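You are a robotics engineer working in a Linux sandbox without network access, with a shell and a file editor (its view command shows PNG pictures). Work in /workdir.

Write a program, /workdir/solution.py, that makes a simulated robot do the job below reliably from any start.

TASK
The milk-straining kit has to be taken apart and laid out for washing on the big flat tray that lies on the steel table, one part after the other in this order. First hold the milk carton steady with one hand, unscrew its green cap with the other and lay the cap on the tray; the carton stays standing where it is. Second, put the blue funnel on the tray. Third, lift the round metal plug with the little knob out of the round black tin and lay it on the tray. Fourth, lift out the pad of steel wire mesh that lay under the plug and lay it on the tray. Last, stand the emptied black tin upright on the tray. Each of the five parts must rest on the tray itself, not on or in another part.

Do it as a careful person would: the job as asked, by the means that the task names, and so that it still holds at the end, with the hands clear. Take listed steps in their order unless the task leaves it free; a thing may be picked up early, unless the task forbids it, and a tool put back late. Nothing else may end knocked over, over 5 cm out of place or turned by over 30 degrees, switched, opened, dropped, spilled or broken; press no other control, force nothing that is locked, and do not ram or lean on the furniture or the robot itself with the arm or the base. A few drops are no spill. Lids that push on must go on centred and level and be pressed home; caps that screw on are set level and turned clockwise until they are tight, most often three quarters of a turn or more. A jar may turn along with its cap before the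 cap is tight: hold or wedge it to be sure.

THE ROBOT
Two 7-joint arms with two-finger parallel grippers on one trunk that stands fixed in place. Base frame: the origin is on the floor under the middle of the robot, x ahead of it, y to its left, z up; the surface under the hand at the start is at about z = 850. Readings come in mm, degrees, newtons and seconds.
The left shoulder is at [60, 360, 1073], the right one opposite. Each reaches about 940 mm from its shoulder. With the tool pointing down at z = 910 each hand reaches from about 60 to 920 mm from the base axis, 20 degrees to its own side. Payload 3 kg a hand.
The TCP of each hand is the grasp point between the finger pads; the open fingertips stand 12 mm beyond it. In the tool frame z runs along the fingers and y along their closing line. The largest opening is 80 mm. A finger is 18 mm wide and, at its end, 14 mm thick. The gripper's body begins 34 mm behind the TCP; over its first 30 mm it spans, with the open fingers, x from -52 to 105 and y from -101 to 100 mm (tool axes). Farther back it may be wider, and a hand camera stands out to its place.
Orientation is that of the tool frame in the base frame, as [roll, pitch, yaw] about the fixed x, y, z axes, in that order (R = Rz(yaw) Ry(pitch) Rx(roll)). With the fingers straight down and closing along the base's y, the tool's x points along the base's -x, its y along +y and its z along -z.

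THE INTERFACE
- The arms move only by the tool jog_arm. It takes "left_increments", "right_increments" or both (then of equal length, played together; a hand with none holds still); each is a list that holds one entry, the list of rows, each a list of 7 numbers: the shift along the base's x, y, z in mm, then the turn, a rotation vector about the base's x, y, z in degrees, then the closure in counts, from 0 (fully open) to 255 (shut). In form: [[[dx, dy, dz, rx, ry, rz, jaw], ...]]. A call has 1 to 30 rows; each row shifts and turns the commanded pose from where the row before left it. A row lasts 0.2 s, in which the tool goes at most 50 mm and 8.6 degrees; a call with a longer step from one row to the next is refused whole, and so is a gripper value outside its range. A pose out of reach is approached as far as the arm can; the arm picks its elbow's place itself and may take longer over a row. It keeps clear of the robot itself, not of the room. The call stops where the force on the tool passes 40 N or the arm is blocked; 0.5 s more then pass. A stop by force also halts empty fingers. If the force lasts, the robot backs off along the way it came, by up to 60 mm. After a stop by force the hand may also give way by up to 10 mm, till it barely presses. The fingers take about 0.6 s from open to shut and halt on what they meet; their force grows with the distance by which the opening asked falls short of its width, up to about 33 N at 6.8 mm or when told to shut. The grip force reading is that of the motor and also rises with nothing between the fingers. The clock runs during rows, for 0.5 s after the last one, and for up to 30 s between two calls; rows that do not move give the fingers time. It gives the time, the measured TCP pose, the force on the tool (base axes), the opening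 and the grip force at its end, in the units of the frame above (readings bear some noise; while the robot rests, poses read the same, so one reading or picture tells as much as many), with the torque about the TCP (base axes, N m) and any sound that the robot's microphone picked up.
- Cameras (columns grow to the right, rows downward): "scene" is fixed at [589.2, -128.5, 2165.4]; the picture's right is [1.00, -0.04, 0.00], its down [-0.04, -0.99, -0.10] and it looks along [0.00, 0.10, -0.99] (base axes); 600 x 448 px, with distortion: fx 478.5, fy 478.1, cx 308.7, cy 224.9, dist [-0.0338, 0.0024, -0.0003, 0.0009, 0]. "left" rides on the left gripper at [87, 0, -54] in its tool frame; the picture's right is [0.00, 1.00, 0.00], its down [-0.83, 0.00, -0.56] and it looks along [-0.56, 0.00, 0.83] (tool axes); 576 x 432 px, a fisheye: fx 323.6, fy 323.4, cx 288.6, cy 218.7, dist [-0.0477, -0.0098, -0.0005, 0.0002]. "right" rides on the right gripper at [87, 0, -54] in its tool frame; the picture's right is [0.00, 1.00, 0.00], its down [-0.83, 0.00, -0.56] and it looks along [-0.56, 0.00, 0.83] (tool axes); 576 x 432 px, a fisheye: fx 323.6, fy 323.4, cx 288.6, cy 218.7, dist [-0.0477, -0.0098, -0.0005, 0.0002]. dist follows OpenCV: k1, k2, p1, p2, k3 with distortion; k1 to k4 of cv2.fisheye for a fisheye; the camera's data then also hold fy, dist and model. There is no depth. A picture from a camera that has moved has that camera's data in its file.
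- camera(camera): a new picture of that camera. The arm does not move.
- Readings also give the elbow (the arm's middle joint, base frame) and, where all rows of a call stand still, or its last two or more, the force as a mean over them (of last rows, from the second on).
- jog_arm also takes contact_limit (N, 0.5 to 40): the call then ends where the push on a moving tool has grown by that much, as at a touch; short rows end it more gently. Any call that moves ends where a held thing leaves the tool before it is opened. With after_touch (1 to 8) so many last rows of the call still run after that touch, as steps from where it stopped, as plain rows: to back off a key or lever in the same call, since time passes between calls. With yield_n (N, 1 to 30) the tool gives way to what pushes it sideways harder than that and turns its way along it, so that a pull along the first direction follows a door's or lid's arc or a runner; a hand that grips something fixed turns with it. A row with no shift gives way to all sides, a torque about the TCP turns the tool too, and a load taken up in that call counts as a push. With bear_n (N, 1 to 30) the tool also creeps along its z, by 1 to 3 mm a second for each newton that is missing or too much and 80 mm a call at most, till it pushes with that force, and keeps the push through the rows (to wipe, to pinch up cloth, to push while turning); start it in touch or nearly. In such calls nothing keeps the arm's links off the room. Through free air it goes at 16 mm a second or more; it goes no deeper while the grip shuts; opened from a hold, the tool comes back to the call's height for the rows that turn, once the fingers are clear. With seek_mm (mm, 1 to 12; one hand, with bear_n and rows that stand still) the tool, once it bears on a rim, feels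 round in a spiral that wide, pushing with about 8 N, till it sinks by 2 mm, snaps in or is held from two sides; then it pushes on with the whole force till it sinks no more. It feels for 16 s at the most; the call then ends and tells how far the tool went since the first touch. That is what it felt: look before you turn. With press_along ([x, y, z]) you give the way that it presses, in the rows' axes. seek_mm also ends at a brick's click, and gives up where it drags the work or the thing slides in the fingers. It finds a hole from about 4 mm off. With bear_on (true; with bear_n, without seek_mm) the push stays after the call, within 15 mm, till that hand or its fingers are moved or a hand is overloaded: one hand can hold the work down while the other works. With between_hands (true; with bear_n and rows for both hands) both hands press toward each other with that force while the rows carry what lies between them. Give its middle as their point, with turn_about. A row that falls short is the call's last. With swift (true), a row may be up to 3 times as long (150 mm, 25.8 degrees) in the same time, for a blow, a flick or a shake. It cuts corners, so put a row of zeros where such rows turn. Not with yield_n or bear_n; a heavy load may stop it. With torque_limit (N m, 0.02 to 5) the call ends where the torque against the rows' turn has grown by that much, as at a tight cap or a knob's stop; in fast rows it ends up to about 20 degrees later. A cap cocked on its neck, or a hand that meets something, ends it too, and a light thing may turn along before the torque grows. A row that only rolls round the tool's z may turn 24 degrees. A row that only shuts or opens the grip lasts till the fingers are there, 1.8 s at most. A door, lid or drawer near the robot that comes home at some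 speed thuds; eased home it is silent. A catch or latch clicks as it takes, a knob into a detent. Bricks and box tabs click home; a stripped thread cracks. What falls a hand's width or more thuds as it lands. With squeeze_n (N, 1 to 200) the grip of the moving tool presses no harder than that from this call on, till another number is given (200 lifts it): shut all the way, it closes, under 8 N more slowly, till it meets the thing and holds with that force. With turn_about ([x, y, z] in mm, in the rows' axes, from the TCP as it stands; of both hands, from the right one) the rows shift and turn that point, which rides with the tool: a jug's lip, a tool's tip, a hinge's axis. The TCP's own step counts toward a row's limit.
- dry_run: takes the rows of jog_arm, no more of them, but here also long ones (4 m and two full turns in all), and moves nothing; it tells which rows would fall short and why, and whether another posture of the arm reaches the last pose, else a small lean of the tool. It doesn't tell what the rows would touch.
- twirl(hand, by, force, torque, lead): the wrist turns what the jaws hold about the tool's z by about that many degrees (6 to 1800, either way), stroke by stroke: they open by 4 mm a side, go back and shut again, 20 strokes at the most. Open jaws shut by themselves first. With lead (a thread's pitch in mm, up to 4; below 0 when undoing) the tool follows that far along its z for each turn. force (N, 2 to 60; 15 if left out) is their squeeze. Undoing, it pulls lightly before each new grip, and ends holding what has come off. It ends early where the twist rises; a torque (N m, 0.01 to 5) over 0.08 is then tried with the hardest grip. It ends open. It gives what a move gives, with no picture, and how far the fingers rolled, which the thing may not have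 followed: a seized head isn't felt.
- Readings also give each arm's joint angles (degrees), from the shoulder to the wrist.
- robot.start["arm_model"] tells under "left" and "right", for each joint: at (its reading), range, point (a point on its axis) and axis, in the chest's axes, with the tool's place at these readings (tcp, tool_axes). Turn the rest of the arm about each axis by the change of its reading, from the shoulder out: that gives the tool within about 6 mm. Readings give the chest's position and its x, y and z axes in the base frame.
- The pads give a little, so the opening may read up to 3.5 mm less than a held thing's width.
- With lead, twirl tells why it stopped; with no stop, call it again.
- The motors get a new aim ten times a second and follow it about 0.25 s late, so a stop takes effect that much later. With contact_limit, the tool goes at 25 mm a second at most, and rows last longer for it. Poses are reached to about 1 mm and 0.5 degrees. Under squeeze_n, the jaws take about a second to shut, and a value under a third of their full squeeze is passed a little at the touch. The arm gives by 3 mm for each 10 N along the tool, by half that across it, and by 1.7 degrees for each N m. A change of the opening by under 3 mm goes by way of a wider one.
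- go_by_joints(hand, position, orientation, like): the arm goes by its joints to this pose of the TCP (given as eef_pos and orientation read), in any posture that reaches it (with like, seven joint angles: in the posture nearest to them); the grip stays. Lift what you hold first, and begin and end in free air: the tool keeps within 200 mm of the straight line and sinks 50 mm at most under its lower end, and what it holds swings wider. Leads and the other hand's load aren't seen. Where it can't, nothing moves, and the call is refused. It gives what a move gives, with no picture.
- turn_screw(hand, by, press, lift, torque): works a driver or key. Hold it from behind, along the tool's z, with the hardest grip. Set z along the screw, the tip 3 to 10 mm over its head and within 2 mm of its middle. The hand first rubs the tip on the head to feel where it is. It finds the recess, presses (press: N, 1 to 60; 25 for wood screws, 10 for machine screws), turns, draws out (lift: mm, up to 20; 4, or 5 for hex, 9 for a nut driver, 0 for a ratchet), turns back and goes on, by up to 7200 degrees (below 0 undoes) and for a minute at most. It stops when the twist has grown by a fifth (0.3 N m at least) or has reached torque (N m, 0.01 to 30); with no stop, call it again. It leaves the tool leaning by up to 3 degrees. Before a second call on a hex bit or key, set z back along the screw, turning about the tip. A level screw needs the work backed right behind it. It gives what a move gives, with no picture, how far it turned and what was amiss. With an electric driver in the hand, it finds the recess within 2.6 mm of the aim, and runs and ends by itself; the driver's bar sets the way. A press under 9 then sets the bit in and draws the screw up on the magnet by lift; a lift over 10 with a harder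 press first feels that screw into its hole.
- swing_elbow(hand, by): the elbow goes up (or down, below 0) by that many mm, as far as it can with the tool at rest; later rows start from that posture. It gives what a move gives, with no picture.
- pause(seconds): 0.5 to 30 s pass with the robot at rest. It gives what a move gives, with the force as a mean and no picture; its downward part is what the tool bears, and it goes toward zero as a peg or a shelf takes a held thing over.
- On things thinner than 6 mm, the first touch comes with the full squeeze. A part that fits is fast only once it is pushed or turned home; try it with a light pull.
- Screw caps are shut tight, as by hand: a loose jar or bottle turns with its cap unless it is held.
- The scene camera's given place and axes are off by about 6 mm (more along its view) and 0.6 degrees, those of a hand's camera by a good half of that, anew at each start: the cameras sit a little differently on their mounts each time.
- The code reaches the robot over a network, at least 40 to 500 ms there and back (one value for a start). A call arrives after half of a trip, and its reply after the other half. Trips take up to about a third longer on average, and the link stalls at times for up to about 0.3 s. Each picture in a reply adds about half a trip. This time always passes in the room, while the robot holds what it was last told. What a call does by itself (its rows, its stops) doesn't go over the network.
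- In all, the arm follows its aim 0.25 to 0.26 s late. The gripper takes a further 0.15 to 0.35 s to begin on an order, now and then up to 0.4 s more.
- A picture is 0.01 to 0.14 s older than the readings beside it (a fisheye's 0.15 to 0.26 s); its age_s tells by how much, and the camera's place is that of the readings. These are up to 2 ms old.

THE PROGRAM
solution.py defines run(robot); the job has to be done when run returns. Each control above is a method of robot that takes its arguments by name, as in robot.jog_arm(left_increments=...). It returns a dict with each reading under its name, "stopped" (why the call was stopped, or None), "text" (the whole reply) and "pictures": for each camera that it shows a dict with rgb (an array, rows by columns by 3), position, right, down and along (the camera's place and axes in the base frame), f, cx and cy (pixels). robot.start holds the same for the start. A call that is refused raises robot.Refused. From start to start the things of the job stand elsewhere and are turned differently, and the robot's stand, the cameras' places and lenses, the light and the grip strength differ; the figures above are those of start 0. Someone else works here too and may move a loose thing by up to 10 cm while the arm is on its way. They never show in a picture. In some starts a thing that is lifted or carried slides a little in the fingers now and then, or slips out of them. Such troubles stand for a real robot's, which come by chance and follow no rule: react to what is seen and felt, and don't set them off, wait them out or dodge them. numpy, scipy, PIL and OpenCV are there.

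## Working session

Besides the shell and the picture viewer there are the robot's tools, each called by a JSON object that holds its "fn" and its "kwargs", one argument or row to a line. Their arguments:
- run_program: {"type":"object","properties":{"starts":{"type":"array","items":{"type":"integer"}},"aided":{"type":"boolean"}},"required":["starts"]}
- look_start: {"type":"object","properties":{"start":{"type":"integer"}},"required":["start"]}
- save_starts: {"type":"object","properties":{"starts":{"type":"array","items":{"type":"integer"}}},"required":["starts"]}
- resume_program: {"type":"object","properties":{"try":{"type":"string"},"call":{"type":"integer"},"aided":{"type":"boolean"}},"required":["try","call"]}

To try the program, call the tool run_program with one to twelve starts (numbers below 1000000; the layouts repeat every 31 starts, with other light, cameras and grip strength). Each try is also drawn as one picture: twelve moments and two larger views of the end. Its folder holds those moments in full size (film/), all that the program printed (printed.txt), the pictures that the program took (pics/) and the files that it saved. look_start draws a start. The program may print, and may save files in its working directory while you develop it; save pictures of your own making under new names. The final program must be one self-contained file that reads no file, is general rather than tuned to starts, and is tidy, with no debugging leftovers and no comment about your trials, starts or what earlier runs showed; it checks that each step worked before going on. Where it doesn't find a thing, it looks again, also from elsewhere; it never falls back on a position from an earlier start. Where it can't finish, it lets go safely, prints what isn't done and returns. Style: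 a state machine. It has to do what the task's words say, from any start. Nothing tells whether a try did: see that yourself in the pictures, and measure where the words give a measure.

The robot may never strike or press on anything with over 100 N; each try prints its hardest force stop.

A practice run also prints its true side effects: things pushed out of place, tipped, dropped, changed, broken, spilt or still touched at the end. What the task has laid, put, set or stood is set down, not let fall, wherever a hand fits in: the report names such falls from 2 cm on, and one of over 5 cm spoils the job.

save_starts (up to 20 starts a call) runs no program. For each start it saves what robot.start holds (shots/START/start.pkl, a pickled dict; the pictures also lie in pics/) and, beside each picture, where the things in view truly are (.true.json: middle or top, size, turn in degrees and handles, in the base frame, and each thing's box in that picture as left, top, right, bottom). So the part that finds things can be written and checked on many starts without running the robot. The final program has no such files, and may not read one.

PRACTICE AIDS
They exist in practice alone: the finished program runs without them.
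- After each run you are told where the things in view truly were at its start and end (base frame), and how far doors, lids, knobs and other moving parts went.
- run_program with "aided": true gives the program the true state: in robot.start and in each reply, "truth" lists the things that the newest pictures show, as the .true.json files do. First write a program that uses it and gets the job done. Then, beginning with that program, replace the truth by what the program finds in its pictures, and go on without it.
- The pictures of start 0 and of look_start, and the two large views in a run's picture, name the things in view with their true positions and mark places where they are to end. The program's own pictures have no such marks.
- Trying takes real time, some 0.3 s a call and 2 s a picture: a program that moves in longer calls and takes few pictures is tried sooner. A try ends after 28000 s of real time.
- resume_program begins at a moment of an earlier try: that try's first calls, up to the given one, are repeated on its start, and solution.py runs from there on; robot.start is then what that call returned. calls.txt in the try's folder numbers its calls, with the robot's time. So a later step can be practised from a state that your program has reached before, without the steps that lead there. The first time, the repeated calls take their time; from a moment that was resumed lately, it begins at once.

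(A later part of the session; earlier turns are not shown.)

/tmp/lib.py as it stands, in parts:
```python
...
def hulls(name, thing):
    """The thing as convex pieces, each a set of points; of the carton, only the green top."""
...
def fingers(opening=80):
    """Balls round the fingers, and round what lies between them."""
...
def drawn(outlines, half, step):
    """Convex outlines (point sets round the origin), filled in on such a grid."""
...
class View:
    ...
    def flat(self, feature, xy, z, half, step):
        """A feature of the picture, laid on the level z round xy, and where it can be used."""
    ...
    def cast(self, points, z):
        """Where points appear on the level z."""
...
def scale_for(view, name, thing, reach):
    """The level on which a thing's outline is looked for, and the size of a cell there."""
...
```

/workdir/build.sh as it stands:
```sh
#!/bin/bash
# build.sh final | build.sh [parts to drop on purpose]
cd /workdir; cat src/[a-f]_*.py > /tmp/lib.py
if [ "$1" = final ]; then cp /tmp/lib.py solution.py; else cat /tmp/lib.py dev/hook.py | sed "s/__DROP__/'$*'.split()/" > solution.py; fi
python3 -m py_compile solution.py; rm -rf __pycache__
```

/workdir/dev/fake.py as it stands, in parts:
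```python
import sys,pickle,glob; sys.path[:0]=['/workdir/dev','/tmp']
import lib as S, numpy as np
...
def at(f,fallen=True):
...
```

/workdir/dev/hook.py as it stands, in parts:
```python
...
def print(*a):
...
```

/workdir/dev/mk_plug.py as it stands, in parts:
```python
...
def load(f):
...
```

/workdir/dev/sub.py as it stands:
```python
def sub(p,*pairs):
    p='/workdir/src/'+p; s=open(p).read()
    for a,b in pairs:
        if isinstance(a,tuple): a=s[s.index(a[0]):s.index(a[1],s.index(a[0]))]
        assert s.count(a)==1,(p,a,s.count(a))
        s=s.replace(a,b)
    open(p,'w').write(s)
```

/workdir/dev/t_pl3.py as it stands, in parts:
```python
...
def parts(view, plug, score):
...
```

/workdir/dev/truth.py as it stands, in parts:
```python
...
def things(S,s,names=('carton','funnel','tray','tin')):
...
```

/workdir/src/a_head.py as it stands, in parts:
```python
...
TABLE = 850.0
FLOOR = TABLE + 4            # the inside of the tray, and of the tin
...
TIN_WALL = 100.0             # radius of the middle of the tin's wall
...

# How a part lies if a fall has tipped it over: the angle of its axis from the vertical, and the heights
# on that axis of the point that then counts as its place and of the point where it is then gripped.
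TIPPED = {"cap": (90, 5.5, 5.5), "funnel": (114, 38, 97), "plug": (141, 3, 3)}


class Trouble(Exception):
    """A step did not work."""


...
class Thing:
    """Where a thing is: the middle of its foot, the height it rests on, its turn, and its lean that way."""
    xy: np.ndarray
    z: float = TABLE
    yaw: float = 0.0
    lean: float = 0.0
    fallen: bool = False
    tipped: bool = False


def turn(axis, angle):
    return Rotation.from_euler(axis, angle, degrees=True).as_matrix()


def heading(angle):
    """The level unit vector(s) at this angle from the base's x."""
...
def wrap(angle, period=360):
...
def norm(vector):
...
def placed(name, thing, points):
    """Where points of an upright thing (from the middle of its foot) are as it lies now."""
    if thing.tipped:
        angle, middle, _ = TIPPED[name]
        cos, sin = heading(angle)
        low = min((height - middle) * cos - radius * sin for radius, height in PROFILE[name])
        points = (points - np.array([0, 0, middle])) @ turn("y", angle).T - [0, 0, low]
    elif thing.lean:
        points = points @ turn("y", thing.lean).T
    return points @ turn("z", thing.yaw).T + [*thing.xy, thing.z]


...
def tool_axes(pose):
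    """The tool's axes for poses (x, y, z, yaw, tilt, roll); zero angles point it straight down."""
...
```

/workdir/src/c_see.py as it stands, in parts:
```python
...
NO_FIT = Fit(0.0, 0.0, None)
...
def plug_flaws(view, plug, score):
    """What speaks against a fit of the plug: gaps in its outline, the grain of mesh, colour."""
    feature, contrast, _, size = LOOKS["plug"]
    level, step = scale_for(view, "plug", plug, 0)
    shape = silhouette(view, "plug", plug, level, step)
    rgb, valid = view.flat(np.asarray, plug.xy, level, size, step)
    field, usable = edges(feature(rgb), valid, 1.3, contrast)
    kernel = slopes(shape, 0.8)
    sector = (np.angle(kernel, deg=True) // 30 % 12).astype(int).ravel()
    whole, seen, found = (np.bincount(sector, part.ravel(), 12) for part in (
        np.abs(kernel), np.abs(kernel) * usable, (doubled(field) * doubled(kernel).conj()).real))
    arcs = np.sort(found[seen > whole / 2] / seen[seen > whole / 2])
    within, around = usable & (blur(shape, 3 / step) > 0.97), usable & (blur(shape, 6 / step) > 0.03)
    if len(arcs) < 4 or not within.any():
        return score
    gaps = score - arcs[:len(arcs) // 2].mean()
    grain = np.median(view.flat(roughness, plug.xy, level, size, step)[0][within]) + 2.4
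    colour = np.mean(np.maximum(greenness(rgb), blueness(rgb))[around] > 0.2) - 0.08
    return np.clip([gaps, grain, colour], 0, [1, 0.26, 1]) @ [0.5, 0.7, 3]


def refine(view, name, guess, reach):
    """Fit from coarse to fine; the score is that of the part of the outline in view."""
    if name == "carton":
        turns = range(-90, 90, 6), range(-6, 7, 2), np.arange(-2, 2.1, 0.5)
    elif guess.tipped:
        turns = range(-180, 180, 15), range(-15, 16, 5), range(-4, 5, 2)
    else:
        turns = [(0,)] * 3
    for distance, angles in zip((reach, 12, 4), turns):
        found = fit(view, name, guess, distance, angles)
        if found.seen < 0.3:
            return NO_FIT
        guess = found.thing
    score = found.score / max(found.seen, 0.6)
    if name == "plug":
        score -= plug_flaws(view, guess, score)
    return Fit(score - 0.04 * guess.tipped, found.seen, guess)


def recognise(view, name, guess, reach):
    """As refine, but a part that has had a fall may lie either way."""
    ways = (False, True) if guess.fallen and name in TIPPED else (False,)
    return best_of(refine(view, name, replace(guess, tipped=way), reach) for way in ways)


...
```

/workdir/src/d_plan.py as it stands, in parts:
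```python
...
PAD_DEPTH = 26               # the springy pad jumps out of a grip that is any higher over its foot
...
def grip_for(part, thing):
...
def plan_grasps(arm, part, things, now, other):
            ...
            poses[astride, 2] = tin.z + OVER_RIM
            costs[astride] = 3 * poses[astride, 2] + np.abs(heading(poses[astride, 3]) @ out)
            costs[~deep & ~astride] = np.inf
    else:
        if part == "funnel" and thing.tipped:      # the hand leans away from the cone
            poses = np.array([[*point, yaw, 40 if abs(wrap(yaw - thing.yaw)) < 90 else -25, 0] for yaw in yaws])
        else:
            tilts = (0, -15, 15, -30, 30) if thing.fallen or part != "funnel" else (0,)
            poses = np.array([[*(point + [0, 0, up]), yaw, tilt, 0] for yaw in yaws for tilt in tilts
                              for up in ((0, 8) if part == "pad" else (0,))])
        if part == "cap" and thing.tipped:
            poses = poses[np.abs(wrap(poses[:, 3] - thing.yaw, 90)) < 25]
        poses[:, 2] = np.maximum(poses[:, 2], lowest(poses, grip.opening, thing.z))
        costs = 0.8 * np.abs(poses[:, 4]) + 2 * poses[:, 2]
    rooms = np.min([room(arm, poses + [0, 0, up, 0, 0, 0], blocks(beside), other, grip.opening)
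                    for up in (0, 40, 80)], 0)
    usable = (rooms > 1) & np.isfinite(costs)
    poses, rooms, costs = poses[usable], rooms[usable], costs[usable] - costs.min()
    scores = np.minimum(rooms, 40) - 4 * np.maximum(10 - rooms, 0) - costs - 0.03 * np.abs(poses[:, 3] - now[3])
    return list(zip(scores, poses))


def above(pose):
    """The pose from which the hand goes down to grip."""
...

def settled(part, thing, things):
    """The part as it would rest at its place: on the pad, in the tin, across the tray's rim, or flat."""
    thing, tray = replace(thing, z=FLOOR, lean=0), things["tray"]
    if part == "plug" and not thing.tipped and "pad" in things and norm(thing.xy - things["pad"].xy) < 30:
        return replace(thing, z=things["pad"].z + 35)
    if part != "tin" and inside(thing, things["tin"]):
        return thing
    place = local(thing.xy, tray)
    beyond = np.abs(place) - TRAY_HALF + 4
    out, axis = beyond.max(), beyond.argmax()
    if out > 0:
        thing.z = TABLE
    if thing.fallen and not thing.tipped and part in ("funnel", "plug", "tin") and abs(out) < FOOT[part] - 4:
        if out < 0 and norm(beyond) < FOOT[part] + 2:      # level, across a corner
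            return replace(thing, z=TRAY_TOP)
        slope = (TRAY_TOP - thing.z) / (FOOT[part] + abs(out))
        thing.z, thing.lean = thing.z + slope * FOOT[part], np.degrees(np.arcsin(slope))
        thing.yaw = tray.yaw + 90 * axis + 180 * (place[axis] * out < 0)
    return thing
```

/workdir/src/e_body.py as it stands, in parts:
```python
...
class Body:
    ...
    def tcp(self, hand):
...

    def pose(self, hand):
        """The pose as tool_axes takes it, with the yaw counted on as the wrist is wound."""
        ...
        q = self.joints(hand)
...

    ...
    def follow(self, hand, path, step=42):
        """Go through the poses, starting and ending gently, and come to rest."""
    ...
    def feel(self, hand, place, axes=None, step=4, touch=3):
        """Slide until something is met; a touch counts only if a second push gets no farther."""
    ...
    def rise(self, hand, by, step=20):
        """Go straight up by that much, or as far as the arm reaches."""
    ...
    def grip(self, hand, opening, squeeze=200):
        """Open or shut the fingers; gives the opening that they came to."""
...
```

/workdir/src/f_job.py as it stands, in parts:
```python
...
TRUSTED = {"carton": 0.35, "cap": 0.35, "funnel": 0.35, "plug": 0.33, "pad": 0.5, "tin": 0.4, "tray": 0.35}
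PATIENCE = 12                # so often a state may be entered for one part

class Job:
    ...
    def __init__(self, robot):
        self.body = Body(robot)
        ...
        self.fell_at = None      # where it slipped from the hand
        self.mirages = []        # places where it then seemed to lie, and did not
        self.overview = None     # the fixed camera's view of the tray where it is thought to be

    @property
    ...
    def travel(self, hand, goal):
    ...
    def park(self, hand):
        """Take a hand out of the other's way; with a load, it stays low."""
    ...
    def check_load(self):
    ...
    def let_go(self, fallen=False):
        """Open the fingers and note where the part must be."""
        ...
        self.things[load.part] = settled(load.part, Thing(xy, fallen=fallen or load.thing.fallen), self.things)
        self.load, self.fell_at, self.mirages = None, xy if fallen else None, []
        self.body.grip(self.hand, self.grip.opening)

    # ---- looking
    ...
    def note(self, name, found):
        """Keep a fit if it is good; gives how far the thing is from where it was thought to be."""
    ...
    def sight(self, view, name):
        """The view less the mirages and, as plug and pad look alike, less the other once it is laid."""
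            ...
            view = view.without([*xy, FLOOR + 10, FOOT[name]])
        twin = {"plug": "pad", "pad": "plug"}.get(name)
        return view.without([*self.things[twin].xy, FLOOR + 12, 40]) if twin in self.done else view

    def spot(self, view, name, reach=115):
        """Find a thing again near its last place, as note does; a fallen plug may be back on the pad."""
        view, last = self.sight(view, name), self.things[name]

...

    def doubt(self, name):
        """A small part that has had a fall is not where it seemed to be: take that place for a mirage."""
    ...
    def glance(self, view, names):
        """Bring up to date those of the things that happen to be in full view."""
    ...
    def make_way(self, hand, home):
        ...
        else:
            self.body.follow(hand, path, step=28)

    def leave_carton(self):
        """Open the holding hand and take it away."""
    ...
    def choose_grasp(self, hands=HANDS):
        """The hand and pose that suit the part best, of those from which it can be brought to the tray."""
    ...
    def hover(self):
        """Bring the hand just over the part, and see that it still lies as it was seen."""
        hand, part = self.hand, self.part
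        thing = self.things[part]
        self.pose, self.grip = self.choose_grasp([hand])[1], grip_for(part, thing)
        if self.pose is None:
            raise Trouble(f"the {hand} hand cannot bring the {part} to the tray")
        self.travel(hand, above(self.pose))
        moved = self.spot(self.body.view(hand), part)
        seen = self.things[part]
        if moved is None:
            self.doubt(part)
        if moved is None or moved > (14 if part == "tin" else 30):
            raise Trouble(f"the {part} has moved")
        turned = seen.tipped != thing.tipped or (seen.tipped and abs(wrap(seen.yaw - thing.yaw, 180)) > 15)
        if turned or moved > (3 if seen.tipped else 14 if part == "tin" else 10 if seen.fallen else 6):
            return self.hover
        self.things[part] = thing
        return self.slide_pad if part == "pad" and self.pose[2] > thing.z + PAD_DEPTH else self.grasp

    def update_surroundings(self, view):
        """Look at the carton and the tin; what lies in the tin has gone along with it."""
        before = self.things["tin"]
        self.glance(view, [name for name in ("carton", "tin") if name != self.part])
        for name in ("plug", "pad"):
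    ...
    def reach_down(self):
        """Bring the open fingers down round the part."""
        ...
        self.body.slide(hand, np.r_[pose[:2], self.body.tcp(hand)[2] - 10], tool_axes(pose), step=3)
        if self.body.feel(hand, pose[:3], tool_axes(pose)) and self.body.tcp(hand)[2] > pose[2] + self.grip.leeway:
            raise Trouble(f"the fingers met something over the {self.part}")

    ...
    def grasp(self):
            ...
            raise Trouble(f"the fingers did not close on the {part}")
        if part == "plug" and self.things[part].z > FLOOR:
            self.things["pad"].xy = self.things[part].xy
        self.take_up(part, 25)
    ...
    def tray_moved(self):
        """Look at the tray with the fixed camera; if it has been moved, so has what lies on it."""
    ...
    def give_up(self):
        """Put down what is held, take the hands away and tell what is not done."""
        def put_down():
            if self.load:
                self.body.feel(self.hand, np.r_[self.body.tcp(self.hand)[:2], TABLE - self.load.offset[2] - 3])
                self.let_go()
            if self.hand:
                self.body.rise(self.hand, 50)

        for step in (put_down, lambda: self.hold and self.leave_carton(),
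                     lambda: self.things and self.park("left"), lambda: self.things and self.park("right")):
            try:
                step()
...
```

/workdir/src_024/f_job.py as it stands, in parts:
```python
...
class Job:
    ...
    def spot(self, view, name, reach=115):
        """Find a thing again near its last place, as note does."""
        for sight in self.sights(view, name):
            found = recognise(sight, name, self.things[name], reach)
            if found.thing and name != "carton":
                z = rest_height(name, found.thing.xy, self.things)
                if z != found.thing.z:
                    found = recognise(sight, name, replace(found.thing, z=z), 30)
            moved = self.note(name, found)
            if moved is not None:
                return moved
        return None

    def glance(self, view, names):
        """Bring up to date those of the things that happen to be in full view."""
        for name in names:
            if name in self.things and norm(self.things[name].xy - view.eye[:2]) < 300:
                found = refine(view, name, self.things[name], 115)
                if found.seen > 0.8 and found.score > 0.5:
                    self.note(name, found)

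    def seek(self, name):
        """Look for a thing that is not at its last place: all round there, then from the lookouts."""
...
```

{"fn": "resume_program", "kwargs": {
  "try": "026_start50",
  "call": 193,
  "aided": true
}}

```text
start 50: the program ran to its end; ended at 429 s after 10 calls; force stops 0; side effects: tray was pushed out of place; funnel is still touched; picture: runs/029_start50/film.png
truly, at the start (base frame, mm): long life milk carton middle [412.0, 6.0, 951.0], turned 135.0 degrees; funnel middle [372.0, -183.0, 912.0], turned -160.0 degrees; baking tray middle [865.0, -79.0, 860.0], turned -155.0 degrees; plug middle [370.0, 200.0, 902.0], turned -90.0 degrees; steel scourer middle [370.0, 200.0, 871.0], turned -90.0 degrees; cake tin middle [370.0, 200.0, 887.0], turned -90.0 degrees; lid middle [412.0, 6.0, 1051.0], turned 135.0 degrees; pastry brush middle [620.0, 350.0, 855.0], turned -78.0 degrees
truly, at the end (base frame, mm): long life milk carton middle [412.0, 6.0, 951.0], turned 135.0 degrees; funnel middle [708.0, -166.0, 916.0], turned -157.0 degrees; baking tray middle [945.0, -158.0, 860.0], turned -156.0 degrees; plug middle [898.0, -294.0, 867.0], turned -122.0 degrees; steel scourer middle [781.0, -333.0, 871.0], turned -120.0 degrees; cake tin middle [864.0, -70.0, 900.0], turned -55.0 degrees; lid middle [829.0, -35.0, 859.0], turned -78.0 degrees
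408.8 [794.2, -115.2, 942.0] [-1.2, 0.9, 13.4] [-0.22, 0.43, 0.0] 4.7 40.2 None [('cake tin', [879.0, -58.0, 901.0], 6)]
411.7 [792.7, -115.3, 991.4] [0.0, -1.3, -0.9] [-0.09, 0.04, -0.03] 4.6 40.0 None [('cake tin', [863.0, -64.0, 918.0], 18)]
413.2 [793.8, -115.9, 1033.1] [-0.5, -0.5, 0.8] [0.02, -0.02, 0.04] 0.0 27.5 stopped in row 4 (right hand): the held thing left the tool; the commanded pose is now the measured one [('cake tin', [864.0, -70.0, 900.0], 5)]
416.1 [793.4, -117.0, 1092.5] [0.4, 0.5, -0.3] [0.01, -0.01, 0.01] 0.0 28.4 None [('cake tin', [864.0, -70.0, 900.0], 5)]
421.5 [793.0, -115.8, 1030.9] [0.0, -0.9, -0.1] [0.0, -0.01, -0.01] 0.0 28.3 None [('cake tin', [864.0, -70.0, 900.0], 5)]
426.1 [793.6, -115.2, 971.5] [-0.7, 0.3, 0.5] [0.01, 0.02, -0.03] 0.0 27.9 None [('cake tin', [864.0, -70.0, 900.0], 5)]
429.1 [793.0, -116.2, 944.3] [0.3, 0.9, 3.0] [-0.12, 0.27, 0.02] 0.0 27.9 stopped in row 12 (right hand): the force on the tool changed by as much as was asked; the commanded pose now lies on the row's line, as far along as the tool got [('cake tin', [864.0, -70.0, 900.0], 5)]
```

{"fn": "resume_program", "kwargs": {
  "try": "026_start50",
  "call": 192,
  "aided": true
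}}

```text
start 50: the program ran to its end; ended at 404 s after 3 calls; force stops 0; side effects: cake tin is still touched; cake tin was dropped, not set down; cake tin was let fall 10 cm into its place; picture: runs/030_start50/film.png
truly, at the start (base frame, mm): long life milk carton middle [412.0, 6.0, 951.0], turned 135.0 degrees; funnel middle [372.0, -183.0, 912.0], turned -160.0 degrees; baking tray middle [865.0, -79.0, 860.0], turned -155.0 degrees; plug middle [370.0, 200.0, 902.0], turned -90.0 degrees; steel scourer middle [370.0, 200.0, 871.0], turned -90.0 degrees; cake tin middle [370.0, 200.0, 887.0], turned -90.0 degrees; lid middle [412.0, 6.0, 1051.0], turned 135.0 degrees; pastry brush middle [620.0, 350.0, 855.0], turned -78.0 degrees
truly, at the end (base frame, mm): long life milk carton middle [412.0, 6.0, 951.0], turned 135.0 degrees; funnel middle [641.0, -76.0, 916.0], turned -155.0 degrees; baking tray middle [865.0, -79.0, 860.0], turned -155.0 degrees; plug middle [820.0, -216.0, 867.0], turned -121.0 degrees; steel scourer middle [705.0, -257.0, 871.0], turned -119.0 degrees; cake tin middle [439.0, 184.0, 971.0], turned -95.0 degrees; pastry brush middle [620.0, 350.0, 855.0], turned -78.0 degrees
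402.0 [342.7, 198.0, 922.9] [0.3, 0.1, -4.2] [0.04, 0.37, -0.04] 2.8 40.5 None [('cake tin', [439.0, 184.0, 911.0], 1)]
404.1 [343.2, 197.8, 982.5] [0.5, -0.7, -4.9] [0.03, 0.38, 0.04] 2.8 39.9 None [('cake tin', [439.0, 184.0, 971.0], 0)]
```

```bash
cd /workdir && cat > /tmp/ed.py <<'EOF'
import sys; sys.path.insert(0,'/workdir/dev')
from sub import sub
sub('a_head.py',
(('''# How a part lies if a fall has tipped''','''

class Trouble'''),
'''# How a part lies if a fall has tipped it over: the angle of its axis from the vertical, and the heights
# on that axis of the point that then counts as its place and of the point where it is then gripped.
TIPPED = {"cap": (90, 5.5, 5.5), "funnel": (114, 38, 97), "plug": (141, 3, 3)}
PROPPED = (44, 57)           # the same angle for a plug that has slid off the pad and leans on it
'''),
(('''    """Where a thing is: the middle''','''

def turn'''),
'''    """Where a thing is and how it lies."""
    xy: np.ndarray           # the middle of its foot
    z: float = TABLE         # the height that it rests on
    yaw: float = 0.0
    lean: float = 0.0        # toward its yaw, where it stands on an edge of the tray
    fallen: bool = False
    tipped: float = 0.0      # the angle by which it has tipped toward its yaw
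'''),
('''        angle, middle, _ = TIPPED[name]
        cos, sin = heading(angle)
''','''        middle, (cos, sin) = TIPPED[name][1], heading(thing.tipped)
'''),
('''@ turn("y", angle).T - [0, 0, low]''','''@ turn("y", thing.tipped).T - [0, 0, low]'''))
sub('c_see.py',
('''score - 0.04 * guess.tipped,''','''score - 0.04 * bool(guess.tipped),'''),
('''    ways = (False, True) if guess.fallen and name in TIPPED else (False,)
''','''    ways = (0, TIPPED[name][0]) if guess.fallen and name in TIPPED else (0,)
'''))
sub('d_plan.py',
('''            poses = np.array([[*(point + [0, 0, up]), yaw, tilt, 0] for yaw in yaws for tilt in tilts
                              for up in ((0, 8) if part == "pad" else (0,))])
''','''            poses = np.array([[*(point + np.r_[aside * heading(yaw), up]), yaw, tilt, 0]
                              for yaw in yaws for tilt in tilts for aside in ((0, -7, 7) if thing.fallen else (0,))
                              for up in ((0, 8) if part == "pad" else (0,))])
'''),
('''        costs = 0.8 * np.abs(poses[:, 4]) + 2 * poses[:, 2]
''','''        costs = 0.8 * np.abs(poses[:, 4]) + 2 * poses[:, 2] + 4 * norm(poses[:, :2] - point[:2])
'''),
('''def settled(part, thing, things):''','''def ways_to_lie(part, xy, things):
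    """All the ways in which a part may have come to rest at a place after a fall."""
    angles = [0, *TIPPED.get(part, ())[:1]]
    if part == "plug" and norm(xy - things["tin"].xy) < TIN_WALL:
        angles += PROPPED
    return [settled(part, Thing(xy, fallen=True, tipped=angle), things) for angle in angles]


def settled(part, thing, things):'''))
sub('e_body.py',
('''    def pose(self, hand):''','''    def leverage(self, hand):
        """The torque with which a load hangs to one side of the hand, in N m."""
        return norm(self.reading[hand + "_moment"][:2])

    def pose(self, hand):'''))
sub('f_job.py',
('''PATIENCE = 12 ''','''TIN_LEVERAGE = 0.24          # N m; with less, the carried tin has tipped and rests on something
PATIENCE = 12 '''),
('''        self.mirages = []        # places where it then seemed to lie, and did not
''','''        self.mirages = []        # places where it then seemed to lie, and did not
        self.guesses = Counter()     # how often it was then taken to be upright, or tipped by some angle
'''),
('''        self.load, self.fell_at, self.mirages = None, xy if fallen else None, []
        self.body.grip(self.hand, self.grip.opening)
''','''        self.load, self.fell_at, self.mirages, self.guesses = None, xy if fallen else None, [], Counter()
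        self.body.grip(self.hand, self.grip.opening)

    def put_down(self):
        """Lower the load where it is, until it rests on something."""
        self.body.feel(self.hand, np.r_[self.body.tcp(self.hand)[:2], TABLE - self.load.offset[2] - 3], touch=5)
        self.let_go(fallen=True)

    def carry(self, path):
        """Take the load along a path; the tin in short legs, as it can tip and still be in the fingers."""
        tin = self.load.part == "tin"
        for leg in np.array_split(path[1:], 6 if tin else 1):
            self.body.follow(self.hand, leg, step=28)
            self.check_load()
            if tin and self.body.leverage(self.hand) < TIN_LEVERAGE:
                self.put_down()
                raise Trouble("the tin has slid in the fingers")
'''),
(('''        """Find a thing again near its last place''','''    def doubt'''),
'''        """Find a thing again near its last place, as note does."""
        view, last = self.sight(view, name), self.things[name]
        found = recognise(view, name, last, reach)
        if last.fallen:
            found = self.likeliest(view, name, found)
        elif found.thing and name != "carton":
            resting = settled(name, found.thing, self.things)
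            found = found if resting.z == last.z else refine(view, name, resting, 30)
        return self.note(name, found)

    def likeliest(self, view, name, rough):
        """The best fit for a fallen part; it tends to stay put, and guesses that led nowhere count less."""
        last = self.things[name]
        places = [(last.xy, 15), *([(rough.thing.xy, 20)] if rough.thing else [])]
        if name == "plug" and "pad" not in self.done:
            places.append((self.things["pad"].xy, 55))
        fits = [refine(view, name, way, reach) for xy, reach in places for way in ways_to_lie(name, xy, self.things)]
        return max((found for found in fits if found.score >= TRUSTED[name]), default=NO_FIT, key=lambda found: (
            found.score + 0.12 * (norm(found.thing.xy - last.xy) < 25) - 0.12 * self.guesses[found.thing.tipped]))

'''),
(('''        """Bring the hand just over the part''','''    def update_surroundings'''),
'''        """Bring the hand just over the part, and see that it still lies as it was seen."""
        hand, part = self.hand, self.part
        thing = self.things[part]
        self.pose, self.grip = self.choose_grasp([hand])[1], grip_for(part, thing)
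        if self.pose is None:
            self.guesses[thing.tipped] += 1
            raise Trouble(f"the {hand} hand cannot bring the {part} to the tray")
        self.travel(hand, above(self.pose))
        # Where plug or pad have just fallen they may lie askew or half hidden, and show only from above.
        if part not in TWINS or self.fell_at is None or norm(thing.xy - self.fell_at) > 160:
            moved = self.spot(self.body.view(hand), part)
            seen = self.things[part]
            if moved is None:
                self.doubt(part)
            if moved is None or moved > (14 if part == "tin" else 30):
                raise Trouble(f"the {part} has moved")
            turned = seen.tipped != thing.tipped or (seen.tipped and abs(wrap(seen.yaw - thing.yaw, 180)) > 15)
            if turned or moved > (3 if seen.tipped else 14 if part == "tin" else 10 if seen.fallen else 6):
                return self.hover
            self.things[part] = thing
        return self.slide_pad if part == "pad" and self.pose[2] > thing.z + PAD_DEPTH else self.grasp

'''),
('''        twin = {"plug": "pad", "pad": "plug"}.get(name)
''','''        twin = TWINS.get(name)
'''),
('''PATIENCE = 12 ''','''TWINS = {"plug": "pad", "pad": "plug"}       # two shiny round things of one size
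PATIENCE = 12 '''),
('''        if self.body.feel(hand, pose[:3], tool_axes(pose)) and self.body.tcp(hand)[2] > pose[2] + self.grip.leeway:
''','''        leeway = self.grip.leeway + 20 * self.things[self.part].fallen
        if self.body.feel(hand, pose[:3], tool_axes(pose)) and self.body.tcp(hand)[2] > pose[2] + leeway:
'''),
('''        hand, part = self.hand, self.part
        self.reach_down()
        self.body.grip(hand, 0, self.grip.squeeze)
''','''        hand, part = self.hand, self.part
        self.guesses[self.things[part].tipped] += 1
        self.reach_down()
        self.body.grip(hand, 0, self.grip.squeeze)
'''),
('''        if part == "plug" and self.things[part].z > FLOOR:
''','''        if part == "plug" and not self.things[part].fallen:
'''),
('''        self.body.follow(hand, path, step=28)
        self.check_load()
        if self.tray_moved():''','''        self.carry(path)
        if self.tray_moved():'''),
('''        def put_down():
            if self.load:
                self.body.feel(self.hand, np.r_[self.body.tcp(self.hand)[:2], TABLE - self.load.offset[2] - 3])
                self.let_go()
            if self.hand:
                self.body.rise(self.hand, 50)

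        for step in (put_down, lambda: self.hold and self.leave_carton(),
                     lambda: self.things and self.park("left"), lambda: self.things and self.park("right")):
''','''        for step in (lambda: self.load and self.put_down(),
                     lambda: self.hand and self.body.rise(self.hand, 50),
                     lambda: self.hold and self.leave_carton(),
                     lambda: self.things and self.park("left"),
                     lambda: self.things and self.park("right")):
'''))
EOF
python3 /tmp/ed.py && ./build.sh && cd dev && cat > t_spot.py <<'EOF'
from fake import *
import time
def go(f):
    j,v,d=at(f); t=d['truth']['plug']; xy=np.array(t['centre'][:2],float)
    if np.linalg.norm(xy-v.eye[:2])>200 or 'hover' in f: return
    j.things['pad'].xy=j.things['tin'].xy+0
    j.glance(v,['pad']); j.things['plug']=S.settled('plug',S.Thing(xy+[30,-40],fallen=True),j.things)
    sc=[]; note=j.note; j.note=lambda n,found:(sc.append(found),note(n,found))[1]
    t0=time.time(); j.spot(v,'plug'); th=sc[0].thing; t1=time.time()-t0
    foot=xy-10.3*np.sin(np.radians(t['tilt']))*0
    g=j.choose_grasp() if th else ''
    print(f[14:],t['centre'],t['tilt'],'off %.0f'%np.linalg.norm(xy-v.eye[:2]),'| %.2f'%sc[0].score,th and (th.xy-xy,round(th.z),round(th.lean),th.tipped,round(th.yaw)),'%.1fs'%t1,*g,flush=True)
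for pat in ('026_start48/v1[0-2]*plug.pkl','026_start54/v1[0-2]*plug.pkl','026_start53/v11*plug.pkl','026_start51/v1[0-2]*plug.pkl','025_start48/v1[01]*plug.pkl','026_start49/v*pick_plug.pkl','026_start52/v*pick_plug.pkl','026_start50/v*pick_plug.pkl'):
  for f in sorted(glob.glob('/workdir/runs/'+pat))[:7]: go(f)
EOF
python3 t_spot.py
```

```text
026_start48/v105_l_pick_plug.pkl [336.0, 249.0, 888.0] 45 off 114 | 0.38 (array([6. , 2.5]), 854, 0, 57, -155) 1.1s right [342.  251.5 890.   25.    0.    0. ]
026_start48/v108_r_pick_plug.pkl [336.0, 249.0, 888.0] 45 off 12 | 0.34 (array([4.4, 3.2]), 854, 0, 44, -155) 1.0s right [340.4 252.2 890.   25.    0.    0. ]
026_start48/v115_r_pick_plug.pkl [336.0, 249.0, 888.0] 45 off 114 | 0.38 (array([8.1, 7.1]), 854, 0, 141, -185) 0.9s right [344.1 256.1 890.   -5.    0.    0. ]
026_start48/v120_l_pick_plug.pkl [336.0, 249.0, 888.0] 45 off 79 | 0.36 (array([7.3, 4.7]), 854, 0, 57, -157) 0.9s right [343.3 253.7 890.   23.    0.    0. ]
026_start48/v123_r_pick_plug.pkl [336.0, 249.0, 888.0] 45 off 126 | 0.39 (array([3.4, 6.3]), 854, 0, 141, 25) 0.9s right [339.4 255.3 890.   25.    0.    0. ]
026_start54/v107_l_pick_plug.pkl [459.0, 188.0, 890.0] 59 off 70 | 0.00 None 1.0s
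026_start54/v109_l_pick_plug.pkl [459.0, 188.0, 890.0] 59 off 72 | 0.00 None 0.9s
026_start54/v113_l_pick_plug.pkl [459.0, 188.0, 890.0] 59 off 188 | 0.00 None 0.8s
026_start54/v116_r_pick_plug.pkl [459.0, 188.0, 890.0] 59 off 120 | 0.00 None 0.7s
026_start54/v125_r_pick_plug.pkl [459.0, 188.0, 890.0] 59 off 148 | 0.00 None 1.0s
026_start53/v112_l_pick_plug.pkl [456.0, 190.0, 884.0] 36 off 106 | 0.44 (array([-3.5,  1.4]), 854, 0, 44, -18) 1.1s left [452.5 191.4 890.  -18.    0.    0. ]
026_start53/v114_l_pick_plug.pkl [456.0, 190.0, 884.0] 36 off 6 | 0.53 (array([-11.2,   2.9]), 854, 0, 44, 165) 1.0s left [444.8 192.9 890.  -15.    0.    0. ]
026_start51/v106_r_pick_plug.pkl [580.0, -126.0, 881.0] 27 off 61 | 0.53 (array([-4. , -0.5]), 850, 0, 141, 79) 0.5s None None
026_start51/v108_r_pick_plug.pkl [580.0, -126.0, 881.0] 27 off 6 | 0.42 (array([-5.9,  1. ]), 850, 0, 141, -30) 0.6s None None
026_start51/v110_r_pick_plug.pkl [580.0, -126.0, 881.0] 27 off 4 | 0.42 (array([-4.2,  0.3]), 850, 0, 141, 150) 0.6s None None
026_start51/v115_r_pick_plug.pkl [580.0, -126.0, 881.0] 27 off 9 | 0.42 (array([-6. ,  0.8]), 850, 0, 141, -30) 0.6s None None
026_start51/v117_r_pick_plug.pkl [580.0, -126.0, 881.0] 27 off 60 | 0.49 (array([-3.7,  0.2]), 850, 0, 141, 70) 0.5s None None
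025_start48/v107_l_pick_plug.pkl [372.0, 258.0, 871.0] 139 off 131 | 0.40 (array([-5. , -2.8]), 854, 0, 141, 39) 0.9s right [367.  255.2 890.   39.    0.    0. ]
025_start48/v110_r_pick_plug.pkl [372.0, 258.0, 871.0] 139 off 132 | 0.35 (array([-7.1, -2.1]), 854, 0, 141, 30) 0.8s right [364.9 255.9 890.   30.    0.    0. ]
025_start48/v113_l_pick_plug.pkl [372.0, 258.0, 871.0] 139 off 187 | 0.00 None 0.7s
025_start48/v115_l_pick_plug.pkl [372.0, 258.0, 871.0] 139 off 85 | 0.51 (array([-5.8, -3. ]), 854, 0, 57, 57) 0.8s right [366.2 255.  890.   57.    0.    0. ]
025_start48/v118_r_pick_plug.pkl [372.0, 258.0, 871.0] 139 off 7 | 0.59 (array([-2.2, -0.8]), 854, 0, 44, 38) 1.0s right [369.8 257.2 890.   38.    0.    0. ]
026_start49/v091_l_pick_plug.pkl [420.0, 200.0, 902.0] 0 off 8 | 0.89 (array([1.4, 0.3]), 889, 0, 0, 0) 1.0s left [421.4 200.3 912.  -38.9   0.    0. ]
026_start49/v104_l_pick_plug.pkl [721.0, 105.0, 871.0] 140 off 50 | 0.56 (array([1.8, 6. ]), 854, 0, 141, -110) 0.6s left [ 722.8  111.   875.8 -110.     0.     0. ]
026_start49/v106_l_pick_plug.pkl [721.0, 105.0, 871.0] 140 off 6 | 0.62 (array([1.4, 5.4]), 854, 0, 141, -110) 0.6s left [ 722.4  110.4  875.8 -110.     0.     0. ]
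026_start52/v093_l_pick_plug.pkl [420.0, 150.0, 902.0] 0 off 11 | 0.89 (array([-1.3, -0.4]), 889, 0, 0, 0) 1.0s left [418.7 149.6 912.  -45.4   0.    0. ]
026_start52/v106_l_pick_plug.pkl [549.0, 197.0, 867.0] 140 off 106 | 0.60 (array([5.4, 2.9]), 850, 0, 141, -175) 0.6s left [554.4 199.9 871.8   5.   15.    0. ]
026_start52/v108_l_pick_plug.pkl [549.0, 197.0, 867.0] 140 off 7 | 0.47 (array([6.2, 4.9]), 850, 0, 141, 28) 0.6s left [555.2 201.9 871.8  28.   15.    0. ]
026_start50/v093_r_pick_plug.pkl [370.0, 200.0, 902.0] 0 off 9 | 0.89 (array([-0.6, -0.6]), 889, 0, 0, 0) 0.9s right [369.4 199.4 912.   46.    0.    0. ]
026_start50/v106_r_pick_plug.pkl [387.0, 201.0, 902.0] 0 off 72 | 0.83 (array([ 0.2, -0.5]), 889, 0, 0, 0) 0.9s right [387.2 200.5 912.   44.7   0.    0. ]
026_start50/v108_r_pick_plug.pkl [387.0, 201.0, 902.0] 0 off 3 | 0.83 (array([ 0.5, -0.3]), 889, 0, 0, 0) 0.8s right [387.5 200.7 912.   44.7   0.    0. ]
```

```bash
cd /workdir/dev && cat > t_54.py <<'EOF'
from fake import *
from t_pl3 import parts
import cv2
np.set_printoptions(precision=2)
flaws=S.plug_flaws; S.plug_flaws=lambda *a:0
T=[]
for pat in ('026_start54/v107*','026_start54/v109*','026_start54/v116*','026_start54/v125*','026_start48/v108*','026_start51/v108*','026_start51/v110*'):
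    f=glob.glob('/workdir/runs/'+pat)[0]; j,v,d=at(f); t=d['truth']['plug']; xy=np.array(t['centre'][:2],float)
    best=None
    for w in S.ways_to_lie('plug',xy,j.things)+[S.Thing(xy,854,tipped=68)]*('54' in pat):
        g=S.refine(v,'plug',w,12)
        if g.thing:
            print(pat,w.tipped,round(w.lean),'%.2f -> %.2f'%(g.score,g.score-flaws(v,g.thing,g.score)),g.thing.xy-xy,g.thing.yaw,parts(v,g.thing,g.score))
            if best is None or g.score>best.score: best=g
    lv,st=S.scale_for(v,'plug',best.thing,0)
    rgb,_=v.flat(np.asarray,best.thing.xy,lv,60,0.4); im=np.clip(rgb*1.3,0,255).astype(np.uint8)[...,::-1].copy()
    sh=S.drawn([v.cast(p,lv)-best.thing.xy for p in S.hulls('plug',best.thing)],60,0.4)
    cs,_=cv2.findContours((sh>.5).astype(np.uint8),0,1)
    for p in cs[0][::6]: im[p[0][1],p[0][0]]=(0,255,255)
    T.append(im)
T.append(T[0]*0); cv2.imwrite('../view/a.png',np.vstack([np.hstack(T[:4]),np.hstack(T[4:])]))
EOF
python3 t_54.py
```

```text
026_start54/v107* 0 0 0.47 -> 0.18 [-15.86  -1.48] 0.0 [ 0.2   0.35 -0.08 -0.08 -0.63]
026_start54/v107* 141 0 0.42 -> 0.16 [-8.45 -1.52] 167.0 [ 0.17  0.29 -0.12 -0.08 -0.66]
026_start54/v107* 44 0 0.47 -> 0.23 [-7.07 -1.63] -15.0 [ 0.12  0.33 -0.1  -0.08 -0.62]
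026_start54/v107* 57 0 0.51 -> 0.28 [-7.52 -1.01] -16.0 [ 0.09  0.34 -0.12 -0.08 -0.58]
026_start54/v107* 68 0 0.52 -> 0.30 [-9.65  0.16] -17.0 [ 0.06  0.34 -0.15 -0.08 -0.46]
026_start54/v109* 0 0 0.49 -> 0.25 [-12.69  -2.93] 0.0 [ 0.11  0.41 -0.05 -0.08 -0.64]
026_start54/v109* 141 0 0.47 -> 0.24 [-8.   -2.73] 150.0 [ 0.09  0.41 -0.03 -0.08 -0.65]
026_start54/v109* 44 0 0.49 -> 0.26 [-6.78 -3.28] -15.0 [ 0.1   0.44  0.01 -0.08 -0.62]
026_start54/v109* 57 0 0.50 -> 0.28 [-7.21 -2.42] -16.0 [ 0.08  0.46  0.03 -0.08 -0.58]
026_start54/v109* 68 0 0.44 -> 0.22 [-10.25  -1.04] -16.0 [ 0.09  0.53  0.01 -0.08 -0.45]
026_start54/v116* 0 0 0.19 -> -0.07 [-4.51  2.49] 0.0 [ 0.17  0.52 -0.08 -0.08 -0.29]
026_start54/v116* 141 0 0.24 -> 0.11 [10.09  1.82] 150.0 [ 0.26 -0.32 -0.64 -0.08 -0.35]
026_start54/v116* 44 0 0.26 -> 0.06 [ 3.21 -0.01] 10.0 [ 0.15  0.19 -0.37 -0.08 -0.42]
026_start54/v116* 57 0 0.45 -> 0.22 [-8.25  0.06] -15.0 [ 0.1   0.65  0.22 -0.08 -0.4 ]
026_start54/v116* 68 0 0.44 -> 0.20 [-12.61   1.33] -15.0 [ 0.12  0.79  0.7  -0.08  0.2 ]
026_start54/v125* 0 0 0.29 -> 0.20 [ -0.99 -15.78] 0.0 [ 0.17 -0.51 -0.68 -0.08 -0.66]
026_start54/v125* 141 0 0.37 -> 0.20 [ -1.4  -16.81] -43.0 [ 0.15  0.14 -0.1  -0.08 -0.81]
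026_start54/v125* 44 0 0.29 -> 0.11 [-12.67 -13.12] -76.0 [-0.04  0.25  0.02 -0.08 -0.79]
026_start54/v125* 57 0 0.30 -> 0.12 [ -9.86 -17.51] -58.0 [-0.05  0.25  0.01 -0.08 -0.78]
026_start54/v125* 68 0 0.29 -> 0.10 [ -3.77 -16.47] -29.0 [ 0.03  0.25 -0.05 -0.08 -0.75]
026_start48/v108* 0 0 0.33 -> -0.01 [15.06  4.72] 0.0 [ 0.33  0.53  0.17 -0.08 -0.15]
026_start48/v108* 141 0 0.47 -> 0.25 [4.18 4.04] 30.0 [ 0.08  0.4  -0.14 -0.08 -0.77]
026_start48/v108* 44 0 0.57 -> 0.36 [4.36 3.15] -155.0 [ 0.05  0.45 -0.14 -0.08 -0.75]
026_start48/v108* 57 0 0.48 -> 0.25 [11.31  7.24] 28.0 [ 0.09  0.46 -0.05 -0.08 -0.67]
026_start51/v108* 0 26 0.50 -> 0.40 [-3.6  -1.15] 4.0 [ 0.2  -0.32 -0.54 -0.07  0.61]
026_start51/v108* 141 0 0.47 -> 0.43 [-5.74  1.08] -30.0 [ 0.1  -0.33 -0.57 -0.07  0.6 ]
026_start51/v110* 0 26 0.53 -> 0.42 [-4.25 -0.65] 4.0 [ 0.23 -0.36 -0.54 -0.07  0.61]
026_start51/v110* 141 0 0.49 -> 0.46 [-5.06  0.9 ] -35.0 [ 0.06 -0.37 -0.57 -0.07  0.59]
```

View /workdir/view/a.png

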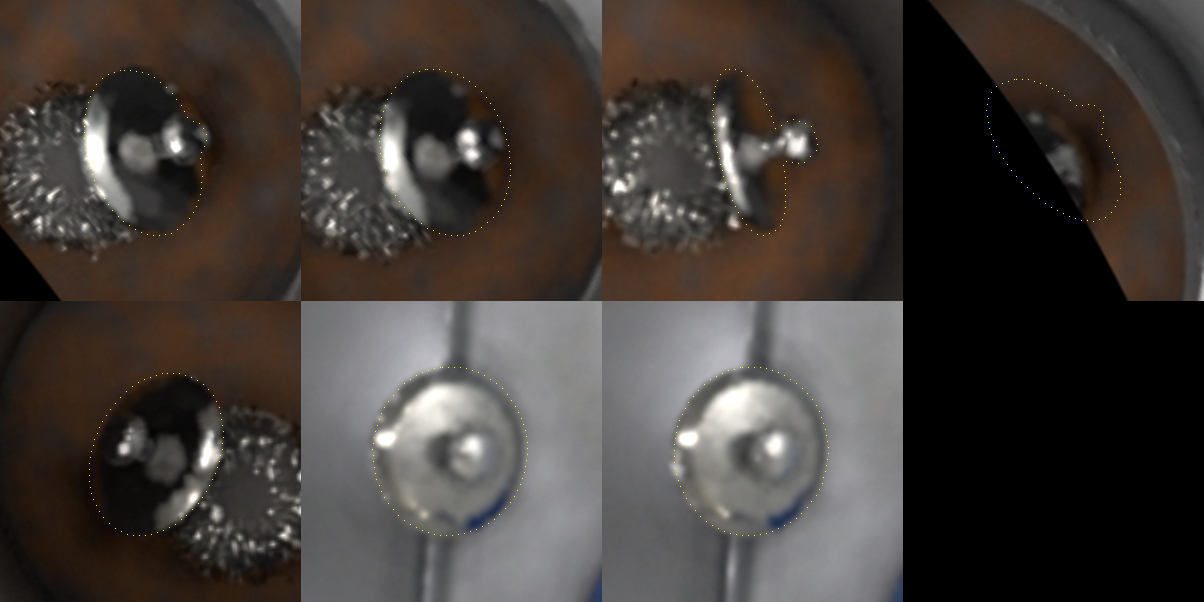

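```bash
cd /workdir/dev && cat > t_55.py <<'EOF'
from fake import *
from t_pl3 import parts
np.set_printoptions(precision=2)
S.plug_flaws=lambda *a:0
out=[]
for f in sorted(glob.glob('/workdir/runs/02[3-6]*/v*pick_pad.pkl')):
    d,v=load(f); T=d['truth']; xy=np.array(T['pad']['centre'][:2],float)
    if np.linalg.norm(xy-T['tin']['centre'][:2])>80 or np.linalg.norm(xy-v.eye[:2])>200: continue
    b=[]
    for a in (44,57):
        g=S.refine(v,'plug',S.Thing(xy,854,tipped=a),55); p=parts(v,g.thing,g.score)
        b.append((g.score-.5*max(p[0],0),np.linalg.norm(g.thing.xy-xy),p[1],p[2]))
    out.append(max(b))
out=np.array(sorted(out,reverse=True)); print(len(out)); print(out[:25].T); print(np.percentile(out,[0,25,50,75,100],axis=0))
EOF
python3 t_55.py
```

```text
69
[[ 0.41  0.38  0.38  0.36  0.36  0.35  0.34  0.34  0.33  0.33  0.33  0.33  0.33  0.32  0.32  0.32  0.31  0.31  0.31  0.31  0.31  0.3   0.3   0.3   0.3 ]
 [10.96  7.21  8.7   4.43  9.22 20.82  7.65  6.06  6.8   7.87  4.32  7.75  8.78  8.35  6.28  6.31  5.62  7.72 10.82  6.93  5.39  4.81  6.38 10.22  6.01]
 [ 0.62  0.45  0.36  0.63  0.58  0.63  0.54  0.18  0.48  0.36  0.55  0.55  0.56  0.64  0.52  0.75  0.7   0.5   0.62  0.59  0.49  0.52  0.62  0.43  0.37]
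 [ 0.42  0.28 -0.05  0.36  0.19  0.34  0.12 -0.14  0.19  0.09  0.25  0.04  0.17  0.23 -0.01  0.37  0.2   0.05  0.08  0.31  0.16  0.1   0.19 -0.07  0.05]]
[[ 0.15  2.35 -0.84 -0.86]
 [ 0.22  6.25  0.18 -0.14]
 [ 0.28  8.73  0.5   0.11]
 [ 0.31 20.82  0.59  0.24]
 [ 0.41 61.54  0.75  0.42]]
```

```bash
cd /workdir && cat > /tmp/ed.py <<'EOF'
import sys; sys.path.insert(0,'/workdir/dev')
from sub import sub
sub('c_see.py',
('''    return np.clip([gaps, grain, colour], 0, [1, 0.26, 1]) @ [0.5, 0.7, 3]
''','''    most_grain = 0.11 if plug.tipped in PROPPED else 0.26      # a plug may mirror the pad
    return np.clip([gaps, grain, colour], 0, [1, most_grain, 1]) @ [0.5, 0.7, 3]
'''))
EOF
python3 /tmp/ed.py && ./build.sh && cd dev && python3 t_spot.py | head -12; cd ..; ./build.sh cap funnel plug pad tin
```

```text
026_start48/v105_l_pick_plug.pkl [336.0, 249.0, 888.0] 45 off 114 | 0.49 (array([6. , 2.5]), 854, 0, 57, -155) 1.0s right [342.  251.5 890.   25.    0.    0. ]
026_start48/v108_r_pick_plug.pkl [336.0, 249.0, 888.0] 45 off 12 | 0.44 (array([4.4, 3.2]), 854, 0, 44, -155) 0.9s right [340.4 252.2 890.   25.    0.    0. ]
026_start48/v115_r_pick_plug.pkl [336.0, 249.0, 888.0] 45 off 114 | 0.46 (array([2.8, 5. ]), 854, 0, 44, -150) 0.9s right [338.8 254.  890.   30.    0.    0. ]
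026_start48/v120_l_pick_plug.pkl [336.0, 249.0, 888.0] 45 off 79 | 0.46 (array([7.3, 4.7]), 854, 0, 57, -157) 0.9s right [343.3 253.7 890.   23.    0.    0. ]
026_start48/v123_r_pick_plug.pkl [336.0, 249.0, 888.0] 45 off 126 | 0.47 (array([4.6, 4.1]), 854, 0, 57, -158) 0.9s right [340.6 253.1 890.   22.    0.    0. ]
026_start54/v107_l_pick_plug.pkl [459.0, 188.0, 890.0] 59 off 70 | 0.34 (array([-7.8, -0.8]), 854, 0, 57, -19) 1.2s left [451.2 187.2 890.  -19.    0.    0. ]
026_start54/v109_l_pick_plug.pkl [459.0, 188.0, 890.0] 59 off 72 | 0.37 (array([-7.2, -2.3]), 854, 0, 57, -13) 0.9s left [451.8 185.7 890.  -13.    0.    0. ]
026_start54/v113_l_pick_plug.pkl [459.0, 188.0, 890.0] 59 off 188 | 0.00 None 0.8s
026_start54/v116_r_pick_plug.pkl [459.0, 188.0, 890.0] 59 off 120 | 0.00 None 0.7s
026_start54/v125_r_pick_plug.pkl [459.0, 188.0, 890.0] 59 off 148 | 0.00 None 1.1s
026_start53/v112_l_pick_plug.pkl [456.0, 190.0, 884.0] 36 off 106 | 0.51 (array([-3.5,  1.4]), 854, 0, 44, -18) 1.0s left [452.5 191.4 890.  -18.    0.    0. ]
026_start53/v114_l_pick_plug.pkl [456.0, 190.0, 884.0] 36 off 6 | 0.55 (array([-11.2,   2.9]), 854, 0, 44, 165) 1.0s left [444.8 192.9 890.  -15.    0.    0. ]
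Traceback (most recent call last):
  File "/workdir/dev/t_spot.py", line 14, in <module>
    for f in sorted(glob.glob('/workdir/runs/'+pat))[:7]: go(f)
                                                          ~~^^^
  File "/workdir/dev/t_spot.py", line 12, in go
    print(f[14:],t['centre'],t['tilt'],'off %.0f'%np.linalg.norm(xy-v.eye[:2]),'| %.2f'%sc[0].score,th and (th.xy-xy,round(th.z),round(th.lean),th.tipped,round(th.yaw)),'%.1fs'%t1,*g,flush=True)
    ~~~~~^^^^^^^^^^^^^^^^^^^^^^^^^^^^^^^^^^^^^^^^^^^^^^^^^^^^^^^^^^^^^^^^^^^^^^^^^^^^^^^^^^^^^^^^^^^^^^^^^^^^^^^^^^^^^^^^^^^^^^^^^^^^^^^^^^^^^^^^^^^^^^^^^^^^^^^^^^^^^^^^^^^^^^^^^^^^^^^^^^^^^^^^^
BrokenPipeError: [Errno 32] Broken pipe
Exception ignored on flushing sys.stdout:
BrokenPipeError: [Errno 32] Broken pipe
```

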